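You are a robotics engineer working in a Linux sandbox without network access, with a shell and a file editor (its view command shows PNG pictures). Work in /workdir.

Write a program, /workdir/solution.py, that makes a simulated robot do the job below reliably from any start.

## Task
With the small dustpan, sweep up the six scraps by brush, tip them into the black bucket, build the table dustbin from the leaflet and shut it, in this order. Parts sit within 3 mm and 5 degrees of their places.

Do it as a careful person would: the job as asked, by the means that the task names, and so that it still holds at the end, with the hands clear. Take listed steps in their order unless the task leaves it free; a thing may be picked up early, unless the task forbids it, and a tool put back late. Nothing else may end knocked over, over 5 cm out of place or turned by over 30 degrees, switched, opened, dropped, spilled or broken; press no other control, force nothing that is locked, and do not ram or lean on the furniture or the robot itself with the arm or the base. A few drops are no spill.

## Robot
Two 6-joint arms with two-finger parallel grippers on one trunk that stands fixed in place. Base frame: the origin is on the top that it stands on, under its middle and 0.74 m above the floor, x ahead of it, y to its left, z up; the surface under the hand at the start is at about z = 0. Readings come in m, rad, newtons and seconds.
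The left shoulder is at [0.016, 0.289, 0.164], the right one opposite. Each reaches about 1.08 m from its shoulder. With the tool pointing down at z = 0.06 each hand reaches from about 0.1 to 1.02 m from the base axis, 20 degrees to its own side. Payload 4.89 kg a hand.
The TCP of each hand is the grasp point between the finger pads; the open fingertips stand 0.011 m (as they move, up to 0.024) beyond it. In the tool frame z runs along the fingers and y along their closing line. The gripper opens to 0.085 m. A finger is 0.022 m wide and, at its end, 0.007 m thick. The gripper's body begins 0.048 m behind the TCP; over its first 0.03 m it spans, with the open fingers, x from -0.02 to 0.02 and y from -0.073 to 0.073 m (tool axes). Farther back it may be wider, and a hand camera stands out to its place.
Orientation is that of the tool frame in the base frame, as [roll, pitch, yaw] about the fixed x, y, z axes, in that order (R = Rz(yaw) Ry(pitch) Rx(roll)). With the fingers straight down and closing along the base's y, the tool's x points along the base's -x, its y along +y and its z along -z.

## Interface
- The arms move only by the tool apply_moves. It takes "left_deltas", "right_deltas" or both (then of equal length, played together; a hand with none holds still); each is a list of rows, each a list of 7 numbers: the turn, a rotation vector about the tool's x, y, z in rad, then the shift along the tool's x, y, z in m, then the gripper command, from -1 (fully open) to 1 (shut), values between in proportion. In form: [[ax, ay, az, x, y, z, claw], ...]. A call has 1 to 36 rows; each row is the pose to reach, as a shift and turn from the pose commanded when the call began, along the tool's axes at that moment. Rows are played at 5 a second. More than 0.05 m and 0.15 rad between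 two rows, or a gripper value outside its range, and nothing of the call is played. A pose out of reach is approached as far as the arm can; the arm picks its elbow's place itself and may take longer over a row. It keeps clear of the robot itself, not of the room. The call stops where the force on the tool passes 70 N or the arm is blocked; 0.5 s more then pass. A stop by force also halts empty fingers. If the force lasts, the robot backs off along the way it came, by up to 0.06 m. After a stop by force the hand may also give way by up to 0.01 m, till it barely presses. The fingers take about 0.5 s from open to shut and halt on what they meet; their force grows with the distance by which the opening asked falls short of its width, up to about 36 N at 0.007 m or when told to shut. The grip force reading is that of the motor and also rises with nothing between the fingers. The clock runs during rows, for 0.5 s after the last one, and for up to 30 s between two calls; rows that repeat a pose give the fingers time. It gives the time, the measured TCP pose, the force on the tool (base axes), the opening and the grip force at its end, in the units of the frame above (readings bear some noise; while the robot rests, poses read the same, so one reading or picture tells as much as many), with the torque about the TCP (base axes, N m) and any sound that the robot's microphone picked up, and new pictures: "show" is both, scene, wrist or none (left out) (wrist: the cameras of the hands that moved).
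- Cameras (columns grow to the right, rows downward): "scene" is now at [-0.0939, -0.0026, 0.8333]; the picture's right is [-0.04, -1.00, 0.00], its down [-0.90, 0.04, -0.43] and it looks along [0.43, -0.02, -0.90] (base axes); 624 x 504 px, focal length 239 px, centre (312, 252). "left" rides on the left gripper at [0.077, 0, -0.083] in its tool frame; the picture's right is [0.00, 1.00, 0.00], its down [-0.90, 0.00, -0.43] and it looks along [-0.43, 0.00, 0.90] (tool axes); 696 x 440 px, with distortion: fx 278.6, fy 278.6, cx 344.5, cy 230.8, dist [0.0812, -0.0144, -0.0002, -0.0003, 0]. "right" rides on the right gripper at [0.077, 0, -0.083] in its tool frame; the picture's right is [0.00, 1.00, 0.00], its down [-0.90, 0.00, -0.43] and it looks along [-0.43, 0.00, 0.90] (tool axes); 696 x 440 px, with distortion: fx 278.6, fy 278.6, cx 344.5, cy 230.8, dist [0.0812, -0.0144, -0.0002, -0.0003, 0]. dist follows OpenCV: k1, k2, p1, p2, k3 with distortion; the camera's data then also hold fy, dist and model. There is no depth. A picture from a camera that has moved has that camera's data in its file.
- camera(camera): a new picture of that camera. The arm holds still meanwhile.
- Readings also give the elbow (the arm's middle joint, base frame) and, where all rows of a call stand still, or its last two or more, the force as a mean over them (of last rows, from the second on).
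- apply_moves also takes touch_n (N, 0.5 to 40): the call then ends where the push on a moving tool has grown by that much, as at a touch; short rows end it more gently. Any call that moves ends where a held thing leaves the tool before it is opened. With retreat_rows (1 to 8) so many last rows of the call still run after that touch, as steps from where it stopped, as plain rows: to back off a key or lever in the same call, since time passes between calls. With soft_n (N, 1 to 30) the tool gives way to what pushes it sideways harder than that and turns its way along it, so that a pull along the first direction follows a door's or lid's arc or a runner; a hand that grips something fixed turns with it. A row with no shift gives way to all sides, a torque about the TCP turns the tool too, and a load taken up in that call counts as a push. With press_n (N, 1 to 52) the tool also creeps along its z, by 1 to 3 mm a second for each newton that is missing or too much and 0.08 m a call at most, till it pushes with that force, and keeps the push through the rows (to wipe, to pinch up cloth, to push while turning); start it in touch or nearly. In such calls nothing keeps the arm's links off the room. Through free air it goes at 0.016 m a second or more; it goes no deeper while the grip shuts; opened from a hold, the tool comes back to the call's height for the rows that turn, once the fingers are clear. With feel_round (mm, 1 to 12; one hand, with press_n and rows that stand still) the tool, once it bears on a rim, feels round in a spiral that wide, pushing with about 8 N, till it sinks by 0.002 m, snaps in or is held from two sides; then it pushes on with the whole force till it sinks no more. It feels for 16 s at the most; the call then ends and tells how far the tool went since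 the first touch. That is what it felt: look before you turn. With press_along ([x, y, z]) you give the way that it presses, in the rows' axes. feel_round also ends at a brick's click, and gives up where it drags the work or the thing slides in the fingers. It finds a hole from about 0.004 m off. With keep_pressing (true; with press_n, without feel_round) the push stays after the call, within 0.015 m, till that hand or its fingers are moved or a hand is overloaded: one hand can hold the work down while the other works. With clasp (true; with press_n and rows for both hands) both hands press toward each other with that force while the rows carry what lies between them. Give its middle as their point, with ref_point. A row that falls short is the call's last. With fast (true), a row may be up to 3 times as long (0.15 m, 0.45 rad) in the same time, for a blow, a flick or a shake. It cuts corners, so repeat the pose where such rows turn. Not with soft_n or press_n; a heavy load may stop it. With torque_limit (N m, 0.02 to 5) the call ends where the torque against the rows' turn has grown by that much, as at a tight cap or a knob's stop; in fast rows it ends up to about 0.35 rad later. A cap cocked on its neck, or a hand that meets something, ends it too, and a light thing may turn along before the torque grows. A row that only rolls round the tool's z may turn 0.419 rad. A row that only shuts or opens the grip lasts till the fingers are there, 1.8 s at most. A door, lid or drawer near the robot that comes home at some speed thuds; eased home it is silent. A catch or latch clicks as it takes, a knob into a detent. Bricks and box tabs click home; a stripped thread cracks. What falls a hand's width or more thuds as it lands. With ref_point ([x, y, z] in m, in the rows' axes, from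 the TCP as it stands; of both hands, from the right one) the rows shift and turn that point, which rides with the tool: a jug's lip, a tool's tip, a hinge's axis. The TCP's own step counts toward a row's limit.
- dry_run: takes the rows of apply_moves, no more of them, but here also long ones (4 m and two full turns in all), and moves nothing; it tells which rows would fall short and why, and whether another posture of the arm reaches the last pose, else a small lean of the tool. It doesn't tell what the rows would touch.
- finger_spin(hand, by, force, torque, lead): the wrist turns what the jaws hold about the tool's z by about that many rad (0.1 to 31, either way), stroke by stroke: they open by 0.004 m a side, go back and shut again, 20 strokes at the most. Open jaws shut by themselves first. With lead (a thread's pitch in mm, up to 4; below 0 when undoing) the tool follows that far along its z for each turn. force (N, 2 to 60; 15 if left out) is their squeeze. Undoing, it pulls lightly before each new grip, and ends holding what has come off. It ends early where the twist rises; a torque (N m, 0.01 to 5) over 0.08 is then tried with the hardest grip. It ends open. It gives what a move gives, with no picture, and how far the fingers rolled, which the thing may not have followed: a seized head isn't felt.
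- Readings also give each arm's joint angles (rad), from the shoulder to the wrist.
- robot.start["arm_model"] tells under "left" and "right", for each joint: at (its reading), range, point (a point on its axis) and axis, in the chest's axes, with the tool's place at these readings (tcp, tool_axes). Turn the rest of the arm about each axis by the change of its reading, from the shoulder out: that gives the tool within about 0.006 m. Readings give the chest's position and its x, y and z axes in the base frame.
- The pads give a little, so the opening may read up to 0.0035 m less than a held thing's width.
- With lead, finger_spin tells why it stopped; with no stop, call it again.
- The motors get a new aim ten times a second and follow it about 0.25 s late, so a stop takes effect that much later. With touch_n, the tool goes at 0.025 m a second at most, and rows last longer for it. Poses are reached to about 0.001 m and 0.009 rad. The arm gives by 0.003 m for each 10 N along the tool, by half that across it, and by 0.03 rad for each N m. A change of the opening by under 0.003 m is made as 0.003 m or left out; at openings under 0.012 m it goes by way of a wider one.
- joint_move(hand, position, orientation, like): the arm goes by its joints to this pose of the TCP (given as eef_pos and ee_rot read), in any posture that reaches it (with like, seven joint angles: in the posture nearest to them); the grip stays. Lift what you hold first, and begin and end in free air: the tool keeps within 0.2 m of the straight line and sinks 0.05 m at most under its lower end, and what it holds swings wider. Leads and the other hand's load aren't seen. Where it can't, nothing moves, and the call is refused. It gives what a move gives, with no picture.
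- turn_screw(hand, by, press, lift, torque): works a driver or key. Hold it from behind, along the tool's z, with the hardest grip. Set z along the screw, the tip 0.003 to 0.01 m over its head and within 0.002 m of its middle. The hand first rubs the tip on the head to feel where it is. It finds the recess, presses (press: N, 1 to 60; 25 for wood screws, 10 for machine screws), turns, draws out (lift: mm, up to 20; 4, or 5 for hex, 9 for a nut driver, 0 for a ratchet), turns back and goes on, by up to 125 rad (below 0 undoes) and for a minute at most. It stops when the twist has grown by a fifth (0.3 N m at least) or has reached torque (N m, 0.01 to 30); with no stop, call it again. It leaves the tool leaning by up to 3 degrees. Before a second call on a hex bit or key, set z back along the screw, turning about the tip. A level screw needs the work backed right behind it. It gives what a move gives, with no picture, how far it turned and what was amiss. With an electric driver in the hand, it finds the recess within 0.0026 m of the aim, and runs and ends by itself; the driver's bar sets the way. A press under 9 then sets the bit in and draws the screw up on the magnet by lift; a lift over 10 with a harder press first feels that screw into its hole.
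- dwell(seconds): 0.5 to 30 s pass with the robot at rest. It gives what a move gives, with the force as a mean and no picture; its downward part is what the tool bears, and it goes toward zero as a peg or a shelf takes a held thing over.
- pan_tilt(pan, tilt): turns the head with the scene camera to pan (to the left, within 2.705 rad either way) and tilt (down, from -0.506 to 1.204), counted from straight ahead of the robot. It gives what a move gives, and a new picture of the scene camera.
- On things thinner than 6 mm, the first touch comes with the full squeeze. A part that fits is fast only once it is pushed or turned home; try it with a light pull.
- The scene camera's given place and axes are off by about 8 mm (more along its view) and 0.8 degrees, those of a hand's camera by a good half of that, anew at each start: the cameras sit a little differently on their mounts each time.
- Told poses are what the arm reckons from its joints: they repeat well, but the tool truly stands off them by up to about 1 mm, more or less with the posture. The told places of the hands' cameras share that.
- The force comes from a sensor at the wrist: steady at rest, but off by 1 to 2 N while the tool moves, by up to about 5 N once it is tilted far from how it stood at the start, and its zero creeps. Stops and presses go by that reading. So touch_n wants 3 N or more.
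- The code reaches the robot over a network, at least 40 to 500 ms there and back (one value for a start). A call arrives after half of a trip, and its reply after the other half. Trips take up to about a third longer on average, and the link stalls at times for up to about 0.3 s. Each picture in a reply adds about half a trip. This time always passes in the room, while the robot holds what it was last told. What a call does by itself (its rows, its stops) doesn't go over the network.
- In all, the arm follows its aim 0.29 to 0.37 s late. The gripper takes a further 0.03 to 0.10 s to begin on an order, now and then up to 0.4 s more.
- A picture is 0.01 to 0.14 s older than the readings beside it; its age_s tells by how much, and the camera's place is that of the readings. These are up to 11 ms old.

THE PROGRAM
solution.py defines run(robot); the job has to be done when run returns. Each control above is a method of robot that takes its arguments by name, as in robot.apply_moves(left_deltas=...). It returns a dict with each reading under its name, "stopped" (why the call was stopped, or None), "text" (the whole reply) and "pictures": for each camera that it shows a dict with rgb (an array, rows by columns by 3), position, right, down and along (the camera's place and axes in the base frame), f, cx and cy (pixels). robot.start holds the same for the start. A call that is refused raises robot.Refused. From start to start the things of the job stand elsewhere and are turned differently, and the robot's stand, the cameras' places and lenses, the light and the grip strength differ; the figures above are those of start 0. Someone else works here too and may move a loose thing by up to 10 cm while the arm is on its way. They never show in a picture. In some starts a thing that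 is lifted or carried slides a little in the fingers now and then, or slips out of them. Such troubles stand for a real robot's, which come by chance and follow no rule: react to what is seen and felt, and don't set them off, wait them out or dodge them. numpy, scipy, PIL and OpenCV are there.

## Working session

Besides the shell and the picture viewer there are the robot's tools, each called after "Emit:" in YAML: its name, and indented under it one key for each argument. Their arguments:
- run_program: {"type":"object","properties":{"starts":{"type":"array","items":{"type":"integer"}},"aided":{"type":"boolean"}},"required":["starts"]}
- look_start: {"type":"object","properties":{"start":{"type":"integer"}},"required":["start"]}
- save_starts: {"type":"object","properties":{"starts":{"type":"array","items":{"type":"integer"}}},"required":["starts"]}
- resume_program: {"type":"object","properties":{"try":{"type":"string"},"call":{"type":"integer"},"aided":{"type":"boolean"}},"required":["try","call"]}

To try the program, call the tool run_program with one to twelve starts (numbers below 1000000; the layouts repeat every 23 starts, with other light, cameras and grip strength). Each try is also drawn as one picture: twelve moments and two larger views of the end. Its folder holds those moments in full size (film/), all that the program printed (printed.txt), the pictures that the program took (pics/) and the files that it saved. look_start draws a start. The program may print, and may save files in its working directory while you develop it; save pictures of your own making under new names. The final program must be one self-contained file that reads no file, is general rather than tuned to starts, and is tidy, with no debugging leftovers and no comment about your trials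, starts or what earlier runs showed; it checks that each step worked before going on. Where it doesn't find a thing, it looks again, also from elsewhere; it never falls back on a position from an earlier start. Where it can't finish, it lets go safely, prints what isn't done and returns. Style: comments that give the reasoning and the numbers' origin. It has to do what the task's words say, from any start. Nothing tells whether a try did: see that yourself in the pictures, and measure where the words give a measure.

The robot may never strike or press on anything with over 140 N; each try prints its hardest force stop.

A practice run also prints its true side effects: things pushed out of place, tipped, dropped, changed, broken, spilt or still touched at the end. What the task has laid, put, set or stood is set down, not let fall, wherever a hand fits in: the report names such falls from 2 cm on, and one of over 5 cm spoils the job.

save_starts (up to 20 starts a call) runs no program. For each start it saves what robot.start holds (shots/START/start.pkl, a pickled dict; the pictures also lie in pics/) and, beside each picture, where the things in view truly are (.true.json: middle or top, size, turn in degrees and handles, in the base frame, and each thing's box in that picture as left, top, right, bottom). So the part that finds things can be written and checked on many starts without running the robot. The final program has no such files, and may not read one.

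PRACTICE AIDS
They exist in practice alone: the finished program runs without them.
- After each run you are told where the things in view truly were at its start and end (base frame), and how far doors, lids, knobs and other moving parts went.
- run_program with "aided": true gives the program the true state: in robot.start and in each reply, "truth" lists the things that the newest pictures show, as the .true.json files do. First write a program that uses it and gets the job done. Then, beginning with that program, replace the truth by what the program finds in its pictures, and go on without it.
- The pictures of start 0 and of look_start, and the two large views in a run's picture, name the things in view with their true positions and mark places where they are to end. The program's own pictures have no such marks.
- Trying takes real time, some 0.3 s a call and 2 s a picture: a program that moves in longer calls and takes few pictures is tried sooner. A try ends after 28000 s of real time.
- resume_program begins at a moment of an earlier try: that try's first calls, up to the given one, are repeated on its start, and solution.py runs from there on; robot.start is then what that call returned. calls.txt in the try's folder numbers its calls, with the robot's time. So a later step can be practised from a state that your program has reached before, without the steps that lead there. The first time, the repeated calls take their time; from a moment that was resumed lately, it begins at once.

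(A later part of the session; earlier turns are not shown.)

```bash
cd /workdir; cat src/64_handler.py
```

```text
# ---------------------------------------------------------------------------------------
# Taking things up and putting them down.
# ---------------------------------------------------------------------------------------

# The poses that a thing is to go through, whether it is let go at the last one, and a cost.
Track = collections.namedtuple("Track", "poses lets_go cost")
Way = collections.namedtuple("Way", "cost hand grasp track")
BACK = 0.07          # from how far a hand comes along its fingers, and looks first
LETTING_GO = 0.007   # by how much the fingers open to let go
HOVER = 0.025        # how far over its seat's rim a thing waits while the hand looks
DETOUR = 2.0         # the cost of setting a thing down on the way, to take it anew
# A held thing as it was last made sure of: its pose in the tool frame, its traced edges, and which way was down.
Seen = collections.namedtuple("Seen", "hold trace down")
# Doubts about a held thing, with y along the closing line and z pointing down: as it is gripped
# and still stands, and while it stays so in the fingers.
GRIPPED, STILL = (0.001, 0.0005, 0.0002, 0.003, 0.003, 0.015), (0.0003, 0.0005, 0.0003, 0.02, 0.02, 0.005)
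# A thing that slides goes some 4 mm downward; a large one droops as well. With z pointing down:
# how far to suppose it gone, and the doubt about that.
SLID, DROOPED = (0.003, (0.0005, 0.0005, 0.002, 0.04, 0.03, 0.02)), (0.0015, (0.001, 0.0007, 0.003, 0.05, 0.06, 0.02))
# After a miss a thing is tried a little aside and turned: first along the tool's x, where a picture errs most.
ASIDE = np.array([(0, 0, 0), (1, 0, 0), (-1, 0, 0), (0, 1, 0), (0, -1, 0),
                  (1, 1, 1), (-1, -1, -1), (1, -1, -1), (-1, 1, 1)]) * (1.3 * MM, 1.3 * MM, 0.7 * DEG)


def lowering(goal, entry=0.0, cost=0.0):
    """The track straight down to a goal, for a thing that meets its seat this far above it."""
    return Track([shift(z=height) @ goal for height in (entry + HOVER, entry / 2 + 0.008, 0)], True, cost)


class Handler(Watcher):
    """Chooses hand and grasp for each purpose. Where none will do, it first clears away what
    is in the way, or sets the thing down elsewhere to take it anew."""

    def __init__(self, robot):
        super().__init__(robot)
        self.reserved = {}      # places that must stay free, as lists of twins of things
        self.grasp = {hand: None for hand in HANDS}
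        self.seen = {hand: None for hand in HANDS}
        self.origin = {hand: None for hand in HANDS}      # where a hand's load was taken from
        self.goal = {hand: None for hand in HANDS}        # and where it is to go
        self.toppled = set()    # things that have been found on their sides
        self.homes = {}         # where the tools stood before the robot took them

    def costs(self, thing, hand, grasps, track, coming=False):
        """What it costs to hold a thing by each of these grasps along a track; infinite where
        the robot has no room. A hand that is coming is opened wider than one that lets go."""
        if not grasps:
            return np.zeros(0)
        poses, widths, openings = (np.array(column) for column in list(zip(*grasps))[:3])
        trials = [(pose, 0, widths) for pose in track.poses]
        if track.lets_go:
            trials = [(track.poses[-1], back, openings if coming else widths + LETTING_GO)
                      for back in (0, 0.012, 0.035, BACK)] + trials
        least, alive, things = np.full(len(grasps), 0.005), np.arange(len(grasps)), self.others(thing)
        angles, reserves = zip(*(joints(hand, pose @ poses @ shift(z=-back)) for pose, back, _ in trials))
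        # The last joint must not have to go round the other way between two poses.
        alive = alive[(np.min(reserves, 0) > 0) & (np.abs(np.diff(angles, axis=0)).max((0, 2), initial=0) < 4)]
        for pose, back, gaps in trials:
            if len(alive):
                tools = pose @ poses[alive] @ shift(z=-back)
                # The low shoulder must also keep off the thing itself.
                centres, radii = arm_balls(hand, tools, joints(hand, tools)[0])
                own = distance_to([thing.twin(pose)], centres[:, LOWER_ARM], 0.09) - radii[LOWER_ARM] - 0.015
                slack = np.minimum(self.slack(hand, tools, gaps[alive], things, WORK).min(1), own.min(1))
                least[alive] = np.minimum(least[alive], slack)
                alive = alive[slack > 0]
        tools = track.poses[-1] @ poses[alive]
        costs = np.full(len(grasps), np.inf)
        costs[alive] = (track.cost + 0.8 * lean_of(tools) ** 2 + 80 * (0.005 - least[alive])
                        + norm(tools[:, :3, 3] - SHOULDER * MIRROR[hand]) ** 2)
        return costs

    def holds(self, thing, tracks, coming=False):
        """For each empty hand, the grasps that suit one of the tracks."""
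        found = {}
        for hand in HANDS:
            grasps = [] if self.load[hand] else grasps_of(thing.name)
            costs = np.min([self.costs(thing, hand, grasps, track, coming) for track in tracks], 0)
            found[hand] = [grasps[i] for i in np.flatnonzero(np.isfinite(costs))]
        return found

    def ways(self, thing, tracks, whim=0.0):
        """The ways to take a thing from where it is along one of the tracks, the best first.
        With a whim, chance has a say, so that a way that failed is not tried over and over."""
        ways = []
        for hand, grasps in self.holds(thing, [lowering(thing.pose)], coming=True).items():
            taking = self.costs(thing, hand, grasps, lowering(thing.pose), coming=True) + [grasp.cost for grasp in grasps]
            for track in tracks if grasps else ():
                costs = taking + self.costs(thing, hand, grasps, track) + whim * RANDOM.random(len(grasps))
                ways += [Way(costs[i], hand, grasps[i], track) for i in np.argsort(costs)[:3] if np.isfinite(costs[i])]
        return sorted(ways, key=lambda way: way.cost)

    def has_room(self, thing, hand, grasp, track):
        """Whether the other arm can keep out of the way while a hand takes a thing along a track."""
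        load = apply(inverse(thing.pose @ grasp.pose), thing.points())
        busy = thinned(figure(hand, np.array(track.poses) @ grasp.pose, grasp.opening, load))
        return not self.in_the_way(OTHER[hand], busy) or bool(self.parkings(OTHER[hand], busy))

    def best_way(self, thing, tracks, whim=0.0):
        """The best way for which there is room, and a route from the thing to the track; or None."""
        here, tried = lowering(thing.pose), []
        for way in self.ways(thing, tracks, whim):
            _, hand, grasp, track = way
            tried.append(hand)
            if tried.count(hand) <= 6 and self.has_room(thing, hand, grasp, track) and self.has_room(thing, hand, grasp, here) and self.route(
                    hand, here.poses[0] @ grasp.pose, track.poses[0] @ grasp.pose, grasp.width, self.others(thing),
                    apply(inverse(thing.pose @ grasp.pose), thing.points())):
                return way
        return None

    def effort(self, thing, tracks):
        """The cost of taking a thing along one of the tracks, if need be after a detour."""
        if way := self.best_way(thing, tracks):
            return way.cost
        for hand, track in itertools.product(HANDS, tracks):
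            costs = self.costs(thing, hand, grasps_of(thing.name), track)
            if np.isfinite(costs.min()) and self.has_room(thing, hand, grasps_of(thing.name)[costs.argmin()], track):
                return 1 + DETOUR + costs.min()
        return np.inf

    @contextlib.contextmanager
    def supposing(self, moved=(), gone=()):
        """For planning: some things stand at other poses for the time being, and some are gone."""
        things, poses = self.things, [(thing, thing.pose.copy()) for thing, _ in moved]
        self.things = self.others(*gone)
        try:
            for thing, pose in moved:
                thing.put(pose)
            yield
        finally:
            self.things = things
            for thing, pose in poses:
                thing.put(pose)

    def blockers(self, thing, test):
        """The fewest loose things that have to go for a test to succeed; none, if that would not help."""
        found = sorted((other for other in self.others(thing) if other.loose), key=lambda other: -other.shape.radius)
        for other in [None] + found:
            fewer = [blocker for blocker in found if blocker is not other]
            with self.supposing(gone=fewer):
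                if test():
                    found = fewer
                elif other is None:
                    return []
        return found

    def free_places(self, thing, rests=None, near=None, count=8):
        """Poses, the best first, in which a thing would stand well clear of the others and of the
        places kept free: so many for each of its rests and eight headings."""
        cell, near = 0.01, thing.middle() if near is None else near
        spots = np.moveaxis(np.mgrid[-0.1:0.8:cell, -0.75:0.75:cell, 0:1][..., 0], 0, -1)
        room = np.minimum(inland(self.table.pose, spots) - 0.025, from_feet(spots) - 0.06)
        for other in self.in_sight(thing) + [twin for twins in self.reserved.values() for twin in twins]:
            # A hand needs more room beside a tall thing.
            room = np.minimum(room, other.room(spots) - 0.2 * min(other.shape.high[2], 0.15))
        # Close to an arm's base, only the other arm can reach a thing; a tall one also stops the low shoulder from swinging by.
        remote = norm(spots - near) + 3 * np.maximum(0.2 - from_feet(spots), 0)
        remote += 4 * np.maximum(0.24 - from_feet(spots), 0) * (thing.shape.high[2] > 0.1)
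        places, reach = [], math.ceil(thing.shape.radius / cell) + 1
        for rest, eighth in itertools.product(rests or [self.attitude(thing)], range(-3, 5)):
            turned = turn(z=yaw_of(thing.pose @ inverse(rest)) + eighth * math.pi / 4) @ rest
            outline = np.rint(apply(turned, thing.shape.skin)[:, 1::-1] / cell).astype("i4") + reach
            covered = cv2.fillConvexPoly(np.zeros((2 * reach + 1,) * 2, "u1"), cv2.convexHull(outline), 1)
            spare = ndimage.minimum_filter(room, footprint=covered, mode="constant")
            cost = np.where(spare > 0.008, remote + 8 * np.maximum(0.05 - spare, 0) + 0.01 * abs(eighth), np.inf)
            for _ in range(count):
                best = np.unravel_index(cost.argmin(), cost.shape)
                if np.isfinite(cost[best]):
                    places.append((cost[best], shift(*spots[best]) @ turned))
                    cost[norm(spots - spots[best]) < 0.07] = np.inf
        return [pose for _, pose in sorted(places, key=lambda place: place[0])]

    def attitude(self, thing):
        """The thing's attitude of rest that is nearest to how it lies or hangs."""
        return max(KINDS[thing.name].stands, key=lambda rest: rest[2, :3] @ thing.pose[2, :3])

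    def stage(self, thing, tracks, starts, ends, hops=3):
        """Where to set a thing down with one of the first grasps, to take it along the tracks with one
        of the second. Failing that, places from which it can be brought to such a place."""
        found, onward = [], []
        for pose in self.free_places(thing, KINDS[thing.name].stands, near=np.array([0.33, 0.3 * thing.middle()[1], 0]), count=5):
            track = lowering(pose)
            taking = min(self.costs(thing, hand, ends[hand], track, True).min(initial=np.inf) for hand in HANDS)
            if np.isfinite(taking):
                onward.append(track._replace(cost=taking))
                putting = min(self.costs(thing, hand, starts[hand], track).min(initial=np.inf) for hand in HANDS)
                if np.isfinite(putting):
                    found.append(track._replace(cost=putting + taking + norm(pose[:2, 3] - thing.pose[:2, 3])))
            if len(found) >= 16:
                break

        def leads_on(stage):
            with self.supposing([(thing, stage.poses[-1])]):
                return self.best_way(thing, tracks)

        found.sort(key=lambda stage: stage.cost)
        if stages := list(itertools.islice((stage for stage in found if self.best_way(thing, [stage]) and leads_on(stage)), 4)):
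            return stages
        # The three best places in each attitude stand for all of them.
        attitudes = collections.defaultdict(list)
        for stage in sorted(onward, key=lambda stage: stage.cost) if hops > 1 else ():
            attitudes[tuple(stage.poses[-1][2, :3].round(1))].append(stage)
        onward = [stage for stages in attitudes.values() for stage in itertools.islice(filter(leads_on, stages[:8]), 3)]
        return onward and self.stage(thing, onward, starts, self.holds(thing, onward), hops - 1)

    def take(self, thing, tracks, whim=0.0, depth=0):
        """Picks a thing up in a way that suits one of the tracks, and returns that way."""
        def graspable():
            return any(self.holds(thing, [lowering(thing.pose)], coming=True).values())

        for _ in range(8):
            self.stand_up(thing, depth)
            if thing.name in (*TENONS, "pod") and thing not in self.inspected:
                self.inspect(thing)
            if way := self.best_way(thing, tracks, whim):
                with contextlib.suppress(NoWay):
                    self.pick_up(thing, way)
                    return way
                whim += 0.5
                continue
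            if depth > 2:
                break
            here = [lowering(thing.pose)]
            starts, ends = self.holds(thing, here, coming=True), self.holds(thing, tracks)
            if any(starts.values()) and any(ends.values()) and (stages := self.stage(thing, tracks, starts, ends)):
                self.bring(thing, stages, depth=3)
                continue
            if not self.clear_round(thing, lambda: self.best_way(thing, tracks), tracks[:1], depth):
                if any(starts.values()) and thing not in self.dropped:
                    break
                if any(starts.values()) or not self.clear_round(thing, graspable, [], depth):
                    self.drag(thing, lambda: self.best_way(thing, tracks) or not any(starts.values()) and graspable())
        raise NoWay(f"no hand can take the {thing.name} as it is needed")

    def clear_round(self, thing, test, tracks, depth):
        """Puts aside what has to go for a test to succeed, but not beside the thing or the ends
        of the tracks. Returns whether there was anything."""
        blockers = self.blockers(thing, test)
        self.reserved[thing] = [thing.twin()] + [thing.twin(track.poses[-1]) for track in tracks]
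        try:
            for blocker in blockers:
                self.put_aside(blocker, depth + 1)
        finally:
            self.reserved.pop(thing, None)
        return bool(blockers)

    def risings(self, thing, axis):
        """Tracks that tip a thing until this axis points up. Its lower edge skims the table, which
< truncated lines 249-325 >
...iddle()) @ ahead).min() - 0.016) * ahead) * (1, 1, 0) + 0.002 * UP
            else:
                place = points[np.argmax(points[:, 2] - 0.5 * norm(points[:, :2] - thing.middle()[:2]))]
            tools = shift(*place) @ turn(z=heading) @ attitudes
            for step, back, near in [(steps[0], 0.04, self.things), (steps[0], 0, self.things)] + [(step, 0, things) for step in steps[2::2]]:
                if len(tools):
                    tools = tools[self.slack(hand, shift(z=0.005) @ step @ tools @ shift(z=-back), 0, near, WORK).min(1) > 0]
            for tool in () if self.load[hand] else tools[::1 + len(tools) // 3]:
                with contextlib.suppress(NoWay):
                    self.grip(hand, 0)
                    self.travel(hand, shift(z=0.005) @ tool @ shift(z=-0.04), then=steps @ tool)
                    self.lose(thing)
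                    if not small:
                        self.glide(hand, shift(z=0.005) @ tool, 0.2)
                        self.feel(hand, shift(z=-0.008) @ tool, force=3)
                        self.send({hand: inverse(tool) @ steps @ tool}, press_n=4, press_along=(-tool[2, :3]).tolist())
                    elif not self.feel(hand, tool):
                        self.feel(hand, steps[-1] @ tool, force=6)
                    self.glide(hand, shift(z=0.005) @ self.pose(hand) @ shift(z=-0.04))
                    return thing.move(steps[-1])
        raise NoWay(f"no hand can get at the {thing.name}")

    def close_on(self, thing, way, then=()):
        """Looks at the thing from just before it, and then grips it. The other arm makes way for the poses that come then."""
        hand, grasp = way.hand, way.grasp
        tool = thing.pose @ grasp.pose
        self.travel(hand, tool @ shift(z=-BACK), then=[tool, *then], later=swing(hand, tool, way.track.poses[0] @ grasp.pose))
        self.grip(hand, grasp.opening)
        for _ in range(3):
            before = thing.pose.copy()
            if not self.follow_up(thing, [self.look(hand)], ON_TABLE):
                self.lose(thing)
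                raise Trouble(f"the {thing.name} is not where it was")
            tool = thing.pose @ grasp.pose
            if self.slack(hand, line(tool @ shift(z=-BACK), tool, 0.01), grasp.opening, self.others(thing), WORK).min() < -0.003:
                raise Trouble(f"the {thing.name} lies too near another thing for this grasp")
            if apart(before @ grasp.pose, tool)[0] < 0.003 and apart(before, thing.pose)[1] < 0.05:
                break
            self.glide(hand, tool @ shift(z=-BACK))
        self.glide(hand, tool @ shift(z=-0.04))
        touched = self.feel(hand, tool)
        if touched and apart(self.pose(hand), tool)[0] > 0.002:
            self.give_up_grip(hand, thing, grasp, "the fingers met something on their way to")
        # The pads give, so that the opening reads up to 3.5 mm less than the width.
        if not max(grasp.width - 0.0045, grasp.width / 3) < self.grip(hand, 0) < grasp.width + 0.003:
            self.give_up_grip(hand, thing, grasp, "the fingers did not close as they should on")
        # Closing centres the thing between the pads; across that it stays where it was.
        offset = (inverse(self.pose(hand)) @ tool)[:3, 3] * (1, 0, 1)
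        if thing.name in ("pan", "brush") and thing not in self.homes:
            self.homes[thing] = thing.pose.copy()
            self.reserved[thing.name] = [thing.twin()]
        self.load[hand], self.hold[hand] = thing, shift(*offset) @ inverse(grasp.pose)
        self.grasp[hand], self.origin[hand], self.goal[hand] = grasp, thing.pose.copy(), way.track.poses[-1]
        self.dropped.pop(thing, None)
        self.note_load(hand, self.look(hand))

    def pick_up(self, thing, way):
        self.close_on(thing, way)
        self.glide(way.hand, shift(z=0.025) @ self.pose(way.hand), 0.15)
        self.check_load(way.hand, self.look(way.hand))

    def give_up_grip(self, hand, thing, grasp, reason):
        self.grip(hand, grasp.opening)
        self.glide(hand, self.pose(hand) @ shift(z=-BACK), 0.2)
        self.lose(thing)
        self.dropped[thing] = []      # it may lie quite otherwise than was thought
        raise Trouble(f"{reason} the {thing.name}")

    def gripping(self, hand):
        return self.gap(hand) > max(self.grasp[hand].width - 0.0045, self.grasp[hand].width / 3)

    def pads(self, hand, down):
        """The frame between the pads, about which a held thing turns, with its z toward this direction of the tool frame."""
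        return self.pose(hand) @ shift(z=tip_reach(self.gap(hand)) - 0.006) @ turn(y=math.atan2(down[0], down[2]))

    def note_load(self, hand, view):
        """Sees how a thing sits that is gripped but still stands, so that its height is known. One
        picture tells the distance of a small thing only to some 2 mm, but a change much more finely."""
        thing, tool = self.load[hand], self.pose(hand)
        thing.put(tool @ self.hold[hand])
        if self.follow_up(thing, [view], GRIPPED, self.pads(hand, -tool[2, :3])):
            self.hold[hand] = inverse(tool) @ thing.pose
        self.seen[hand] = Seen(self.hold[hand], traced(thing, view, self.in_sight()), -tool[2, :3])

    def check_load(self, hand, view):
        """Compares a held thing with how it was seen before. That it has slid is believed only
        if that suits the picture clearly better."""
        thing, tool, seen = self.load[hand], self.pose(hand), self.seen[hand]
        if not self.gripping(hand):
            raise Trouble(f"the {thing.name} has slipped out of the fingers")
        if len(seen.trace[0]) < 15:      # too little of it shows
            return
        down = -tool[2, :3]
        frame = self.pads(hand, down + seen.down)
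        drop, doubt = DROOPED if thing.shape.radius > 0.05 else SLID
        fits = []
        for drop, doubt in ((0, STILL), (drop, np.add(doubt, (0.0005 * norm(down - seen.down), 0, 0, 0, 0, 0)))):
            thing.put(shift(*drop * frame[:3, 2]) @ tool @ seen.hold)
            fits.append((fit(thing, [view], (), doubt, frame, trace=seen.trace)[0], inverse(tool) @ thing.pose))
        slid = fits[1][0] > fits[0][0] + 0.13
        share, hold = fits[int(slid)]
        if share >= THERE:
            self.hold[hand] = hold
        thing.put(tool @ self.hold[hand])
        if share < THERE:
            raise Trouble(f"the {thing.name} is not seen in the fingers as it was gripped")
        if slid:
            self.seen[hand] = Seen(hold, seen.trace, down)

    def sight(self, view, base):
        """The pose of the bin as a picture has it. Each fit starts anew from the pose that several
        pictures gave; that the bin has been shoved is believed only if that suits the picture clearly better."""
        fits = []
        for doubt in (ON_BIN, ON_TABLE):
            with self.supposing([(base, base.pose)]):
                fits.append((*fit(base, [view], self.in_sight(), doubt), base.pose.copy()))
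        (share, count, pose), (other_share, other_count, shoved) = fits
        if other_share * min(other_count, count) > (share + 0.12) * count:
            share, pose = other_share, shoved
            base.put(shoved)
        if share < 0.75 * THERE:      # from above, many of its edges are black on black
            self.lose(base)
            raise Trouble("the bin is not where it was")
        return pose

    def aim(self, hand, poses, base):
        """Holds the thing at the first of its poses, which count from the base if there is one, by
        pictures that show both. Returns where those poses lie."""
        thing = self.load[hand]
        for _ in range(3):
            view = self.look(hand)
            self.check_load(hand, view)
            site = self.sight(view, base) if base else np.eye(4)
            distance, angle = apart(thing.pose, site @ poses[0])
            if distance < 0.004 and angle < 0.04:
                break
            self.glide(hand, site @ poses[0] @ inverse(self.hold[hand]))
        return site @ poses

    def put(self, hand, track, base=None, guide=None):
        """Lowers the held thing along a track and lets go once it rests. With a base, the track is
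        one on it, and the guide is a loose part of the base over which the thing has to go first."""
        thing, poses = self.load[hand], (inverse(base.pose) if base else np.eye(4)) @ np.array(track.poses)
        self.travel(hand, track.poses[0] @ inverse(self.hold[hand]), then=[track.poses[-1] @ inverse(self.hold[hand])])
        # A roll has its least play along the fingers' closing line, and a clip has twice the play of the others.
        for x, y, yaw in ASIDE[:, [1, 0, 2]] if thing.name == "roll" else ASIDE * (1.6 if thing.name in TENONS else 1):
            top, *_, goal = self.aim(hand, poses, base)
            rim = shift(z=-HOVER) @ top
            if guide:
                off = inverse(base.pose) @ guide.pose
                over = rim @ inverse(poses[0]) @ flat(*off[:2, 3], wrap(yaw_of(off), math.pi)) @ poses[0]
                way = [shift(z=0.006) @ over, shift(z=-0.004) @ over, shift(z=-0.006) @ rim]
            else:
                way = [shift(z=0.006) @ rim]
            beside = shift(*apply(turn(z=yaw_of(self.pose(hand) @ DOWN)), (x, y, 0))) @ flat(*goal[:2, 3], yaw) @ shift(*-goal[:2, 3])
            tools = beside @ np.array(way + [shift(z=-0.004) @ goal, shift(z=-0.01) @ goal]) @ inverse(self.hold[hand])
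            self.glide(hand, tools[0], 0.2)
            if base:      # a second, short move takes out what the first one missed
                self.glide(hand, tools[0], 0.2)
            touched = any(self.feel(hand, tool, 0.002) for tool in tools[1:])
            seated = goal[2, 3] + (min(0.004, (rim - goal)[2, 3] - 0.002) if base else 0.006)
            if seated < thing.pose[2, 3] < rim[2, 3] - 0.002:      # it has glanced off the rim
                touched = any(self.feel(hand, tool, 0.002) for tool in tools[-2:])
            if touched and thing.pose[2, 3] < seated:
                self.let_go(hand, goal)
                return
            self.glide(hand, shift(z=top[2, 3] - thing.pose[2, 3]) @ self.pose(hand), 0.2)
        raise Trouble(f"the {thing.name} does not go down into its place")

    def let_go(self, hand, goal):
        thing, self.load[hand] = self.load[hand], None
        # Fingers that bear on something would drag it as they open.
        self.play(hand, [shift(z=0.0005) @ self.pose(hand)])
        self.grip(hand, self.grasp[hand].width + LETTING_GO)
        self.follow(hand, np.array([self.pose(hand) @ shift(z=-back) for back in (0.015, BACK)]), 0.25)
        thing.put(goal)

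    def bring(self, thing, tracks, depth=0):
        """Takes a thing to a place on the table, and sees that it stands there."""
        def once(whim):
            way = self.take(thing, tracks, whim, depth)
            self.put(way.hand, way.track)
            if not self.follow_up(thing, [self.look(way.hand)], ON_TABLE):
                self.lose(thing)
                raise Trouble(f"the {thing.name} did not stay where it was put")
        self.persist(once)

    def put_aside(self, thing, depth=0):
        places = [pose for pose in self.free_places(thing, count=6) if apart(pose, thing.pose)[0] > 0.05]
        if not places:
            raise NoWay(f"there is no free place for the {thing.name}")
        self.bring(thing, [lowering(pose, cost=i / 40) for i, pose in enumerate(places[:32])], depth)

    def persist(self, step, tries=5):
        """Repeats a step until it works, emptying the hands in between."""
        dead_ends = 0
        for attempt in range(tries):
            try:
                return step(0.25 * attempt)
            except Trouble as trouble:
                print(f"Trouble: {trouble}.")
                self.empty_hands()
                dead_ends += isinstance(trouble, NoWay)
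                if attempt == tries - 1 or dead_ends == 3:
                    raise

    def empty_hands(self):
        """Sets down what the hands hold; what they have lost is to be looked for."""
        for hand in HANDS:
            thing = self.load[hand]
            if thing and self.gripping(hand):
                self.set_down(hand)
            elif thing:
                self.load[hand] = None
                settle(thing, self.in_sight(thing))
                self.dropped[thing] = [thing.pose.copy(), self.goal[hand]]
            if thing:
                self.lose(thing)

    def set_down(self, hand):
        """Lowers the held thing onto the table, if it can be where it was taken from."""
        thing, grasp = self.load[hand], self.grasp[hand]._replace(pose=inverse(self.hold[hand]))
        origin = self.origin[hand]
        on_table = apply(origin, thing.shape.skin)[:, 2].min() < 0.003
        tracks = map(lowering, [origin] * int(on_table) + self.free_places(thing, count=20))
        for (above, _, pose), *_ in itertools.islice(
                (track for track in tracks if np.isfinite(self.costs(thing, hand, [grasp], track)[0])), 12):
            with contextlib.suppress(NoWay):
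                self.travel(hand, above @ grasp.pose, then=[pose @ grasp.pose])
                self.feel(hand, shift(z=-0.01) @ pose @ grasp.pose, 0.002)
                return self.let_go(hand, pose)
        raise Stuck(f"there is no place to set the {thing.name} down")

    def put_back(self, tool):
        """Returns a tool to where it stood, if need be by way of another grasp."""
        tracks = [lowering(self.homes[tool] @ turn(z=yaw), cost=abs(yaw)) for yaw in (0, -0.2, 0.2)]
        for hand in HANDS:
            if self.load[hand] is tool:
                if np.isfinite(self.costs(tool, hand, [self.grasp[hand]], tracks[0])[0]):
                    self.put(hand, tracks[0])
                    if not self.follow_up(tool, [self.look(hand)], ON_TABLE):
                        self.lose(tool)
                self.empty_hands()
        if tool in self.missing or not self.at_home(tool):
            self.bring(tool, tracks)

    def stow(self, tool):
        """A tool that cannot go back to its place just now can still do so at the end."""
        try:
            self.put_back(tool)
        except Trouble as trouble:
            print(f"Trouble: {trouble}.")
            self.empty_hands()

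    def at_home(self, tool):
        """The task allows 5 cm and 30 degrees; half of that counts here."""
        return same_place(tool.name, tool.pose, self.homes[tool], 0.025, 15 * DEG)

    def tidy_up(self):
        for tool in self.homes:
            if not self.at_home(tool):
                self.put_back(tool)

    def stand_clear(self):
        """Ends with empty hands, well away from the work."""
        with contextlib.suppress(Trouble, Stuck):
            self.empty_hands()
        for hand in HANDS:
            with contextlib.suppress(Trouble):
                self.travel(hand, WAITING[hand])
```

```bash
cd /workdir; sed -n 246,330p src/64_handler.py
```

```text
    def risings(self, thing, axis):
        """Tracks that tip a thing until this axis points up. Its lower edge skims the table, which
        bears the weight if the pinch yields. Best is if that edge stays, as the middle goes 0.1 m back."""
        heading, parts = math.atan2(axis[1], axis[0]), np.linspace(0.15, 1, 7)
        swing_up, attitude = apply(turn(z=heading), (0, -math.acos(axis[2]), 0)), shift(*-thing.pose[:3, 3]) @ thing.pose
        stages, tracks = [resting(thing.shape, nudge([0, 0, 0, *part * swing_up]) @ attitude) for part in parts], []
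        for x, y, yaw in itertools.product((-0.1, -0.03, 0.05), (0, -0.08, 0.08), (0, -0.7, 0.7, -1.4, 1.4)):
            way = apply(turn(z=heading), (x, y, 0))
            poses = np.array([flat(*(thing.middle() + part * way)[:2], part * yaw, 0.003) @ stage for part, stage in zip(parts, stages)])
            points = carried(poses, thing.shape.skin[::5])
            if min(distance_to(self.others(thing), points, 0.02).min(), from_feet(points).min()) > 0.004:
                tracks.append(Track(poses, True, 3 * math.hypot(x + 0.1, y) + 0.3 * abs(yaw)))
        return tracks

    def rising(self, thing):
        """A way to tip a toppled thing onto its foot, or None. From its back or its side
        the brush gets there only by way of standing on an end."""
        x, _, z = thing.pose[:3, :3].T
        axes = (x, -x) if thing.name == "brush" and abs(x[2]) < 0.7 else (z,)
        return self.best_way(thing, [track for axis in axes for track in self.risings(thing, axis)], 0.3)

    def shifting(self, thing):
        """A way to take a toppled thing to where it can be tipped up, or None. The shell
        and the bucket would swing down out of a pinch of their thin walls."""
        def rises_at(pose):
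            with self.supposing([(thing, pose)]):
                return distance_to(self.others(thing), thing.points(), 0.02).min() > 0.01 and self.rising(thing)

        kind, near = KINDS[thing.name], np.array([0.33, 0.5 * thing.middle()[1], 0])
        side = max((side @ turn(z=yaw) for side in kind.sides for yaw in (0, kind.period)), key=lambda rest: rest[2, :3] @ thing.pose[2, :3])
        for pose in self.free_places(thing, [side], near, 5) if thing.name in ("collar", "brush") else ():
            if (way := self.best_way(thing, [lowering(pose)], 0.3)) and rises_at(pose):
                return way
        return None

    def stand_up(self, thing, depth=0):
        """Finds whatever is missing, and sets a large thing upright if it has toppled."""
        for _ in range(8):
            self.catch_up()
            if thing.name not in ("shell", "bucket", "collar", "brush") or tilt_of(thing.pose) < 45 * DEG:
                return
            self.toppled.add(thing)
            if way := self.rising(thing):
                hand, before = way.hand, thing.pose.copy()
                self.close_on(thing, way, way.track.poses @ way.grasp.pose)
                poses = flat(*(thing.pose @ inverse(before))[:2, 3], yaw_of(thing.pose @ inverse(before))) @ way.track.poses
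                self.follow(hand, lines([self.pose(hand), *poses @ inverse(self.hold[hand])]), 0.3)
                self.feel(hand, shift(z=-0.012) @ self.pose(hand), 0.002)
                self.let_go(hand, shift(z=-0.003) @ poses[-1])
            elif way := self.shifting(thing):
                self.pick_up(thing, way)
                self.put(way.hand, way.track)
            elif depth < 2 and self.clear_round(thing, lambda: self.rising(thing), [], depth):
                continue
            else:
                self.drag(thing, lambda: self.rising(thing))
            self.dropped[thing] = [thing.pose.copy()]
            self.lose(thing)
        raise NoWay(f"the {thing.name} stays on its side")

    def drag(self, thing, test):
        """Where no grasp has room, the shut fingertips take a thing 0.1 m away from what is near it; if they can,
        to where a test succeeds. They bear on a large thing's top, and push a small one, which would tip over."""
        things, points, small, options = self.others(thing), thing.points(), thing.shape.radius < 0.05, []
        for heading in np.arange(0, 360, 20) * DEG if thing.lowest() < 0.02 else ():
            steps = np.array([shift(*apply(turn(z=heading), (length, 0, 0))) for length in np.linspace(0, 0.1, 11)])
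            room = np.minimum(distance_to(things, carried(steps, points), 0.06), from_feet(carried(steps, points))).min(1)
            if room.min() > min(room[0], 0.005) - 0.002:
                with self.supposing([(thing, steps[-1] @ thing.pose)]):
                    options.append((0.4 * norm(thing.middle()[:2] - (0.35, 0)) - room[-1] - bool(test()), heading, steps))
        # The fingertips' broad side faces the heading, unless there is no room for that.
        attitudes = np.array([turn(z=toward) @ turn(y=lean) @ turn(z=spin - toward) @ DOWN for lean, spin, toward in itertools.product(
            np.array([10, 25, 40, 50]) * DEG, np.array([90, -90, 60, -60, 120, -120, 0, 180]) * DEG, np.arange(0, 360, 30) * DEG)])
        attitudes = attitudes @ shift(z=-tip_reach(0))
        attitudes[:, 2, 3] -= (carried(attitudes, hand_balls(0)[0])[..., 2] - HAND[:, 5]).min(1)
        for (_, heading, steps), hand in itertools.product(sorted(options, key=lambda option: option[0]), HANDS):
            ahead = apply(turn(z=heading), (1, 0, 0))
            if small:
                place = (thing.middle() + (((points - thing.middle()) @ ahead).min() - 0.016) * ahead) * (1, 1, 0) + 0.002 * UP
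            else:
                place = points[np.argmax(points[:, 2] - 0.5 * norm(points[:, :2] - thing.middle()[:2]))]
            tools = shift(*place) @ turn(z=heading) @ attitudes
            for step, back, near in [(steps[0], 0.04, self.things), (steps[0], 0, self.things)] + [(step, 0, things) for step in steps[2::2]]:
                if len(tools):
```

```bash
cd /workdir; cat src/41_parts.py src/20_body.py src/56_grasps.py
```

```text
# The parts, measured in close pictures. Each has its origin in the middle of its foot.
POCKET = 38.25      # from the plinth's middle to that of a roll's pocket, in mm
PLINTH = Shape([Prism(130, 110, 0, 12, corner=22), Prism(120, 100, 12, 22, corner=17, wall=4, taper=-1),
                Prism(112, 80, 12, 20.5, role="recess"), Prism(30, 30, 12, 20.5, corner=15, role="recess"),
                Prism(49, 80, 12, 20.5, role="plain")]
               + [prism for side in (-1, 1) for prism in (
                   Prism(27.5, 62, 12, 20.5, x=side * POCKET, role="recess"),
                   Prism(112, 9, 12, 20.5, y=side * 35.5, role="plain"), Prism(4, 80, 12, 20.5, x=side * 54, role="plain"))])
LYING = shift(z=0.0127) @ turn(x=math.pi / 2)
ROLL = Shape([Prism(25.6, 25.6, -half, half, corner=12.8, frame=LYING) for half in (30, 12.1)], step=0.002)     # with its band
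POD = Shape([Prism(28, 28, 0.5, 23.4, corner=14, taper=0.5)], step=0.002)
SHELL = Shape([Prism(130, 110, 0, 138, corner=22, wall=3), Prism(137, 117, 124, 128, corner=25, wall=4),
               Prism(126, 106, 30, 34, corner=20, wall=12)], step=0.006)
BUCKET = Shape([Prism(118, 98, 0, 114, corner=17, wall=3, taper=5), Prism(106, 86, 0, 3, corner=10, role="plain"),
                Prism(104, 84, 0, 3, corner=9, role="recess")], step=0.006)
HOOP = Shape([Prism(128.5, 108.5, 0, 12, corner=22, wall=4.2)])
# The collar's hinge is on its +y side. The tenons are named after the clips that go on them,
# as the leaflet's view from the front has them; a clip's +x points away from the bin.
TENONS = {"hook": flat(-0.084, 0, math.pi), "comb": flat(0.084, 0, 0), "label": flat(0, -0.076, -math.pi / 2)}
COLLAR = Shape([Prism(138, 118, 0, 26, corner=25, wall=3), Prism(134, 114, 26, 30, corner=23, wall=13, taper=-2)]
               + [Prism(26, 35, 2, 5, x=-4, frame=frame) for frame in TENONS.values()]
               + [Prism(3.5, 16, 5, 20.5, taper=-1, frame=frame) for frame in TENONS.values()]
               + [Prism(12, 8, 30, 36, x=x, y=54, role="plain") for x in (-36, 36)])
HINGE = shift(0, 0.054, 0.032)
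LID_OPEN = 95.5 * DEG
LID = Shape([Prism(124, 101, -2, 1, y=-52.5, corner=18), Prism(36, 18, -2, 1, y=-112)], step=0.006)
CLIP = [Prism(14, 30, 0, 22), Prism(8.5, 20, -1, 0, frame=turn(x=math.pi), role="recess")]     # with its slot
COMB = Shape(CLIP + [Prism(15, 2.8, 13.5, 21.5, x=14.5, y=y) for y in np.linspace(-13.5, 13.5, 6)], step=0.002)
HOOK = Shape(CLIP + [Prism(17, 5, 13.5, 17, x=15.5, y=y) for y in (-11, 11)]
             + [Prism(4, 5, 17, 24, x=22, y=y) for y in (-11, 11)], step=0.002)
LABEL = Shape(CLIP + [Prism(2.6, 42, 2, 22, x=8.3)], [[(-7, -15, 16.5), (-7, 15, 16.5)]], step=0.002)
# The dustpan's origin is the middle of its lip, and its handle points along +y.
SLOPE = shift(0, 0.055, 0.034) @ turn(x=math.atan2(28, 52))
PAN = Shape([Prism(110, 81, 0, 3, y=60.5, role="plain"), Prism(110, 3, 0, 40, y=99.5, role="plain"),
             Prism(110, 20, -0.5, 0, y=10.5, frame=turn(x=0.14), role="plain"), Prism(17.5, 68, 25.5, 38, y=135, corner=2)]
            + [prism for x in (-53.5, 53.5) for prism in (
                Prism(3, 46, 0, 35, x=x, y=78, role="plain"), Prism(3, 27, 0, 20, x=x, y=42, role="plain"),
                Prism(3, 57, -6, 0, x=x, y=-28.5, frame=SLOPE, role="plain"))],
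            mirrored([(0, 0, 0), (55, 0, 0), (55, 101, 0), (0, 101, 0)])
            + mirrored([(55, 3, 6), (55, 55, 34), (55, 101, 40), (0, 101, 40)])
            + mirrored([(52, 3, 6), (52, 55, 34), (52, 98, 40), (0, 98, 40)])
            + mirrored([(0, 20, 3), (52, 20, 3), (52, 98, 3), (0, 98, 3)])
            + mirrored([(55, 101, 0), (55, 101, 40)]))
BRUSH = Shape([Prism(84, 33.5, 31, 51.5, corner=4), Prism(77, 26, 51.5, 54.5, corner=4, role="plain"),
               Prism(77, 28, 0, 31, taper=1)], step=0.003)
SCRAP = Shape([Prism(22, 22, 0, 13, corner=11)])
# The table has walls 15 mm behind its far and left edges; the arms keep off as if they stood at the edges.
TABLE, WALLS = (Shape([Prism(800, 1300, -20, 0, role="recess"), Prism(200, 1600, 0, 1000, x=500 + behind, role="plain"),
                       Prism(1200, 200, 0, 1000, y=750 + behind, role="plain")], step=0.012) for behind in (15, 0))
# The leaflet stands like a tent, with its printed side toward -x.
LEAFLET = Shape([Prism(20, 420, -280, 0, x=side * -10, frame=shift(z=0.265) @ turn(y=-side * 0.345), role="plain")
                 for side in (-1, 1)] + [Prism(204, 440, -3, -2, role="plain")],
                [[(-96, -210, 0), (-96, 210, 0), (0, 210, 265), (0, -210, 265), (-96, -210, 0)]], step=0.008)


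def inland(table, points):
    """How far points lie, seen from above, inside the edges of the table at this pose."""
    return ((0.4, 0.65) - np.abs(apply(inverse(table), points)[..., :2])).min(-1)


def gripper_shape(gap):
    """What the hand's own camera sees of the fingers: the pads and the links behind them."""
    tip, face = tip_reach(gap) / MM, gap / 2 / MM
    return Shape([Prism(wide, deep, tip - back, tip - front, y=side * (face + off + deep / 2), role="plain")
                  for side in (-1, 1) for wide, deep, back, front, off in
                  ((23, 8.5, 39, -0.5, -0.3), (18, 12, 45, 4, 4), (30, 22, 70, 30, 3), (42, 50, 100, 42, 6))])


# ---------------------------------------------------------------------------------------
# The robot's body. The link lengths are those of robot.start["arm_model"]; the left arm is
# the mirror image of the right one. The robot keeps clear only of itself, so the arms are
# modelled as chains of balls to keep them off the room and the things.
# ---------------------------------------------------------------------------------------

MIRROR = {"left": np.array([1.0, -1.0, 1.0]), "right": np.ones(3)}
SHOULDER = np.array([0.06, -0.42, 0.1638])
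UPPER_ARM, FOREARM, SIDE_STEP, WRIST_LINK, HAND_LENGTH = 0.425, 0.392, 0.134, 0.1, 0.242
# Joint ranges less a reserve. The elbow is stopped by the upper arm at 2.78 rad, and both it
# and the fifth joint are kept off their stretched positions, where the arm is hard to steer.
JOINT_LOW = np.array([-2.9, -1.55, 0.45, -1.05, 0.35, -2.98])
JOINT_HIGH = np.array([2.9, 1.85, 2.75, 4.65, 2.79, 2.98])
FULL_GAP = 0.085
UP = np.array([0.0, 0.0, 1.0])


def tip_reach(gap):
    """How far the fingertips stand beyond the TCP. The fingers swing on 57 mm links, from
    11 mm when open to 24 mm when shut."""
    return np.sqrt(0.0571 ** 2 - (gap / 2 - 0.0049) ** 2) - 0.0325


def joints(hand, poses):
    """Joint angles for tool poses (elbow up), and how far each lies inside the ranges."""
    x, z = poses[:, :3, 0] * MIRROR[hand], poses[:, :3, 2] * MIRROR[hand]
    wrist = poses[:, :3, 3] * MIRROR[hand] - HAND_LENGTH * z - SHOULDER
    radius = np.maximum(np.hypot(wrist[:, 0], wrist[:, 1]), SIDE_STEP)
    q1 = np.arctan2(wrist[:, 1], wrist[:, 0]) - np.arcsin(SIDE_STEP / radius)
    ahead = np.stack([np.cos(q1), np.sin(q1), 0 * q1], 1)
    inward = np.cross(UP, ahead)
    link = np.cross(z, inward)
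    q5 = np.arctan2(norm(link), dot(z, inward))
    link /= norm(link)[:, None] + 1e-12
    out, high = dot(wrist - WRIST_LINK * link, ahead), (wrist - WRIST_LINK * link)[:, 2]
    cosine = (out ** 2 + high ** 2 - UPPER_ARM ** 2 - FOREARM ** 2) / (2 * UPPER_ARM * FOREARM)
    q3 = np.arccos(np.clip(cosine, -1, 1))
    q2 = np.arctan2(out, high) - np.arctan2(FOREARM * np.sin(q3), UPPER_ARM + FOREARM * np.cos(q3))
    q4 = q2 + q3 + np.arctan2(link[:, 2], dot(link, ahead))
    q6 = np.arctan2(-dot(x, np.cross(z, link)), -dot(x, link))
    angles = np.stack([q1, q2, q3, q4, q5, q6], 1)
    reserve = np.minimum(angles - JOINT_LOW, JOINT_HIGH - angles).min(1)
    return angles, np.minimum(reserve, 10 * (radius - SIDE_STEP - 0.015))


def arm_balls(hand, poses, angles):
    """Centres (pose, ball, xyz) and radii of the balls round the arm's links, base first."""
    q1, q2, q3 = angles[:, :1], angles[:, 1:2], angles[:, 2:3]
    ahead = np.concatenate([np.cos(q1), np.sin(q1), 0 * q1], 1)
    inward = np.cross(UP, ahead)
    shoulder = SHOULDER + 0 * ahead
    elbow = shoulder + UPPER_ARM * (np.sin(q2) * ahead + np.cos(q2) * UP)
    joint4 = elbow + FOREARM * (np.sin(q2 + q3) * ahead + np.cos(q2 + q3) * UP)
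    z = poses[:, :3, 2] * MIRROR[hand]
    wrist = poses[:, :3, 3] * MIRROR[hand] - HAND_LENGTH * z
    links = ((shoulder - 0.15 * UP, shoulder + 0.02 * UP, 0.064, 4),
             (shoulder + 0.05 * inward, shoulder + 0.158 * inward, 0.06, 5),
             (shoulder + 0.138 * inward, elbow + 0.138 * inward, 0.053, 11),
             (elbow + 0.02 * inward, elbow + 0.147 * inward, 0.058, 4),
             (elbow + 0.007 * inward, joint4 + 0.007 * inward, 0.042, 10),
             (joint4 - 0.013 * inward, joint4 + 0.127 * inward, 0.043, 4),
             (joint4 + SIDE_STEP * inward, wrist, 0.043, 3),
             (wrist - 0.02 * z, wrist + 0.13 * z, 0.043, 6))
    centres = [a[:, None] + (b - a)[:, None] * np.linspace(0, 1, n)[:, None] for a, b, _, n in links]
    radii = np.concatenate([np.full(n, radius) for _, _, radius, n in links])
    return np.concatenate(centres, 1) * MIRROR[hand], radii


def finger_balls(side):
    """Rows as in HAND for one finger: its pad, 22 mm wide and 7 mm thick, and the links behind
    the pad, which bulge outward."""
    pad = [(x, 0.0035, 1, -back, 1, 0.0038) for back in (0.0035, 0.009, 0.015) for x in (-0.008, -0.003, 0.003, 0.008)]
    links = [(0.0055, 0.006, 1, -0.024, 1, 0.006), (0.0055, 0.007, 1, -0.034, 1, 0.007), (0.010, 0.009, 1, -0.046, 1, 0.009),
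             (0.007, 0.023, 1, -0.052, 1, 0.009), (0.007, 0.043, 0.4, -0.062, 0.5, 0.012), (0.007, 0.054, 0, -0.102, 1.5, 0.014)]
    return np.concatenate([pad, links, np.array(links) * (-1, 1, 1, 1, 1, 1)]) * (1, side, side, 1, 1, 1)


# Balls round the gripper's body, its camera and its fingers, in the tool frame. A row holds x,
# y and its growth with half the gap, z and its growth with the fingertips' reach, and the radius.
# The camera sits on a collar of 53.5 mm radius, which begins 83 mm behind the TCP.
HAND = np.concatenate([[(0, 0, 0, -0.098, 0, 0.036), (0, 0.026, 0, -0.088, 0, 0.024), (0, -0.026, 0, -0.088, 0, 0.024),
                        (0.077, 0, 0, -0.095, 0, 0.026), (0.05, 0, 0, -0.112, 0, 0.022)],
                       [(0.043 * math.cos(angle), side * 0.043 * math.sin(angle), 0, -0.093, 0, 0.012)
                        for angle in np.array([35, 60, 120, 145, 168]) * DEG for side in (-1, 1)],
                       finger_balls(-1), finger_balls(1)])
NO_LOAD = np.zeros((0, 3))


def hand_balls(gaps):
    """The centres (gap, ball, xyz) of the hand's balls in the tool frame."""
    gaps = np.reshape(gaps, (-1, 1))
    return np.stack([HAND[:, 0] + 0 * gaps, HAND[:, 1] + HAND[:, 2] * gaps / 2, HAND[:, 3] + HAND[:, 4] * tip_reach(gaps)], -1)


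def carried(poses, points):
    """Where points of the tool frame are (pose, point, xyz) at these poses."""
    return points @ poses[:, :3, :3].transpose(0, 2, 1) + poses[:, None, :3, 3]


def figure(hand, poses, gaps, load=NO_LOAD):
    """An arm with its hand and the points of its load, as balls (pose, ball, x y z radius)."""
    arm, radii = arm_balls(hand, poses, joints(hand, poses)[0])
    centres = np.concatenate([arm, carried(poses, hand_balls(gaps)), carried(poses, load)], 1)
    radii = np.concatenate([radii, HAND[:, 5], np.zeros(len(load))])
    return np.dstack([centres, np.broadcast_to(radii, centres.shape[:2])]).astype("f4")


# The parts of a figure.
COLUMN, LOWER_ARM, FOREARM_BALLS, WRIST_BALLS = slice(0, 4), slice(0, 20), slice(24, 31), slice(38, 47)
ARM_BALLS, HAND_BALLS, LOAD_BALLS = slice(4, 47), slice(47, 47 + len(HAND)), slice(47 + len(HAND), None)
# The camera mast: its foot at the origin, and the pole 0.1 m behind that.
MAST = np.array([(0, 0, 0.01, 0.052), (0, 0, 0.05, 0.05), (-0.05, 0, 0.07, 0.035)]
                + [(-0.1, 0, z, 0.028) for z in np.arange(0.08, 0.85, 0.04)], "f4")
# The space round the mast, up to the chest and along the pole, from which the robot keeps its hands.
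TRUNK = np.concatenate([[(-0.03, 0, z, 0.05) for z in (0.07, 0.115, 0.16)], MAST[3:] + (0, 0, 0, 0.047)]).astype("f4")


def from_feet(points):
    """How far points lie, seen from above, from the feet of the arms and of the mast."""
    feet = ((0.06, 0.42, 0.076), (0.06, -0.42, 0.076), (0, 0, 0.052))
    return np.min([norm(points[..., :2] - (x, y)) - radius for x, y, radius in feet], 0)


def ball_gaps(a, b):
    """For each pose the least gap between two sets of balls; either may be the same for all poses."""
    p, q = a[..., :3], b[..., :3]
    square = dot(p, p)[..., :, None] + dot(q, q)[..., None, :] - 2 * p @ np.swapaxes(q, -1, -2)
    return (np.sqrt(np.maximum(square, 0)) - a[..., :, None, 3] - b[..., None, :, 3]).min((-1, -2), initial=1.0)


def swing(hand, a, b, winding=0):
    """Poses from a (left out) to b, along which the base joint turns one way only, so that
    the low shoulder sweeps no farther than it does at the ends. The tool turns about the
    vertical (winding adds full turns to that), which keeps a level load level."""
    ends = np.stack([a, b])
    q1 = joints(hand, ends)[0][:, 0]
    wrist = (ends[:, :3, 3] - HAND_LENGTH * ends[:, :3, 2]) * MIRROR[hand] - SHOULDER
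    out = np.sqrt(np.maximum(dot(wrist[:, :2], wrist[:, :2]) - SIDE_STEP ** 2, 0))
    yaw = yaw_of(b @ inverse(a)) + 2 * math.pi * winding
    lean = rotvec(inverse(a) @ turn(z=-yaw) @ b)
    way = math.hypot(np.ptp(q1) * (out.max() + 0.1), norm(wrist[1] - wrist[0])) + HAND_LENGTH * norm(lean)
    count = max(2, math.ceil(max(way / 0.02, math.hypot(yaw, norm(lean)) / 0.05)))
    part = np.arange(1, count + 1) / count
    q, r, high = (v[0] + part * (v[1] - v[0]) for v in (q1, out, wrist[:, 2]))
    centre = np.stack([r * np.cos(q) - SIDE_STEP * np.sin(q), r * np.sin(q) + SIDE_STEP * np.cos(q), high], 1)
    poses = np.tile(np.eye(4), (count, 1, 1))
    poses[:, :3, :3] = (Rotation.from_rotvec(part[:, None] * yaw * UP).as_matrix() @ a[:3, :3]
                        @ Rotation.from_rotvec(part[:, None] * lean).as_matrix())
    poses[:, :3, 3] = (centre + SHOULDER) * MIRROR[hand] + HAND_LENGTH * poses[:, :3, 2]
    poses[-1] = b
    return poses


# ---------------------------------------------------------------------------------------
# Grasps.
# ---------------------------------------------------------------------------------------

# The tool's pose in the thing's frame, the width between the pads, the opening with which the
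# hand comes, and a cost: 0 for a grasp as good as can be, about 1 for a poor one.
Grasp = collections.namedtuple("Grasp", "pose width opening cost")
LEANS = np.array([0, -15, 15, -30, 30, -45, 45]) * DEG


def pinches(place, heading, width, depths, leans=LEANS, cost=0.0, slant=0.0):
    """Grasps from above at a place (mm), closing along the y of a frame turned by the heading.
    The fingertips go beyond the place by one of the depths (mm, the best first), and the hand
    leans about its closing line. Slant is the lean of the pinched wall itself."""
    frame = shift(*np.array(place) * MM) @ turn(z=heading) @ turn(x=slant) @ DOWN
    return [Grasp(frame @ turn(y=lean) @ turn(z=flip) @ shift(z=depth * MM - tip_reach(width * MM)), width * MM,
                  (width + 2 * play) * MM, cost + 0.15 * rank + 0.3 * (play < 5))
            for rank, depth in enumerate(depths) for lean in leans for flip in (0, math.pi) for play in (6, 3.5)]


def wall_pinches(wide, deep, top, width, depths, offsets=(0,), **more):
    """Pinches of each wall of a tube, whose walls' middles lie wide and deep apart. The thing's
    weight twists a pinch that is off the middle of a wall."""
    return [grasp for quarter in range(4) for offset in offsets
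            for grasp in pinches(apply(turn(z=quarter * math.pi / 2), (offset, (deep, wide)[quarter % 2] / 2, top)),
                                 quarter * math.pi / 2, width, depths, cost=abs(offset) / 150 + 0.1 * (quarter % 2), **more)]


def all_round(middle, width, frame=np.eye(4), cost=0.0, depths=(7, 2, -3), offsets=(0, -4, 4)):
    """Pinches across the y of a frame, from every side: for small things, which may lie anyhow."""
    return [grasp._replace(pose=shift(*np.array(middle) * MM) @ frame @ turn(y=angle) @ grasp.pose)
            for angle in np.arange(0, 360, 15) * DEG for offset in offsets
            for grasp in pinches((offset, 0, 0), 0, width, depths, leans=(0,), cost=cost + abs(offset) / 30)]


def fitting(grasps, *things):
    """The grasps in which the hand, open or shut, presses into the things with nothing but its pads' faces."""
    poses = np.array([grasp.pose for grasp in grasps])
    fine = np.ones(len(grasps), bool)
    for gaps, spare in (([grasp.opening for grasp in grasps], 1.5 * MM), ([grasp.width for grasp in grasps], -0.8 * MM)):
        for back in (0, 0.012, 0.03) if spare > 0 else (0,):
            room = distance_to(things, carried(poses @ shift(z=-back), hand_balls(gaps)), 0.05) - HAND[:, 5]
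            fine &= room.min(1) > spare
    return list(itertools.compress(grasps, fine))


@functools.cache
def grasps_of(name):
    """The widths are those that the fingers read on the parts."""
    across_x, across_z = turn(z=math.pi / 2), turn(x=math.pi / 2)
    thing = Thing(name, KINDS[name].shape, np.eye(4))
    if name == "collar":      # by a wall and the ledge above it, beside the tenons; when toppled, by a tenon's shelf
        shelves = [grasp._replace(pose=frame @ turn(y=math.pi / 2) @ grasp.pose)
                   for frame in TENONS.values() for grasp in pinches((-3.5, 0, 9), 0, 35, (14,), LEANS[:5], 1.5)]
        return fitting(wall_pinches(123, 103, 30, 15, (20, 15), (-24, 24, -30, 30)) + shelves, thing, open_lid())
    if name in TENONS:
        # On the bin a finger has no room behind the label, whose plate is wider than its body.
        # The other two can be taken by their whole length.
        middle, width, frame, cost = {"label": ((7, 0, 12), 42, np.eye(4), 0), "hook": ((8.5, 0, 15), 31, across_x, 0.5),
                                      "comb": ((7.5, 0, 15), 29, across_x, 0.5)}[name]
        wide = all_round(middle, width, frame, cost, (7, 3) if name == "label" else (4, 0), (0,))
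        thickness = 16.6 if name == "label" else 14
        return fitting(wide + all_round((0, 0, 11), 30) + all_round((thickness / 2 - 7, 0, 11), thickness, across_x, 0.4)
                       + all_round((0, 0, 11), 22, across_z, 0.2), thing)
    return fitting({
        # Between its pockets the plinth has a block, which is over its middle.
        "plinth": lambda: pinches((0, 0, 20.5), math.pi / 2, 49, (6.5, 4.5), LEANS[:5]),
        # In its pocket a roll stands out by little more than half, so it is best held by its ends.
        "roll": lambda: (all_round((0, 0, 12.5), 60, depths=(1, -2), offsets=(0,))
                         + all_round((0, 0, 12.5), 25, across_x, 0.5, depths=(5,), offsets=(0,))),
        "pod": lambda: [grasp for heading in np.arange(0, 180, 20) * DEG
                        for grasp in all_round((0, 0, 14), 28, turn(z=heading), depths=(2,), offsets=(0,))],
        # The shell's pinch takes in its flange; in the shell the bucket stands out by only 10 mm.
        "shell": lambda: wall_pinches(130.5, 110.5, 138, 6.5, (25,)),
        "bucket": lambda: wall_pinches(115, 95, 114, 3, (18, 8, 6), slant=-math.atan2(5, 114)),
        # The hoop droops out of a pinch that takes in less than two thirds of its height.
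        "hoop": lambda: wall_pinches(124.3, 104.3, 12, 4.2, (8,), (0, -20, 20), leans=LEANS[:5]),
        # Where the pan's handle is out of reach, a wall will do; the fingers stay above the scraps.
        "pan": lambda: ([grasp for y in (120, 135) for grasp in pinches((0, y, 32), math.pi / 2, 17.5, (12,), cost=(y - 120) / 100)]
                        + [grasp for x in (-53.5, 53.5) for grasp in pinches((x, 66, 35), math.pi / 2, 3, (17,), cost=3)]),
        # On its back the brush is taken from the bristles' side, and on its side between back and bristles.
        "brush": lambda: (pinches((0, 0, 42), 0, 33.5, (10, 6)) + pinches((0, 0, 38), 0, 33.5, (3,), LEANS[3:] + math.pi, 1)
                          + all_round((0, 0, 27), 54, across_z, 1, (5,), (0,))),
    }[name](), thing)


def open_lid():
    return Thing("lid", LID, HINGE @ turn(x=-LID_OPEN))
```

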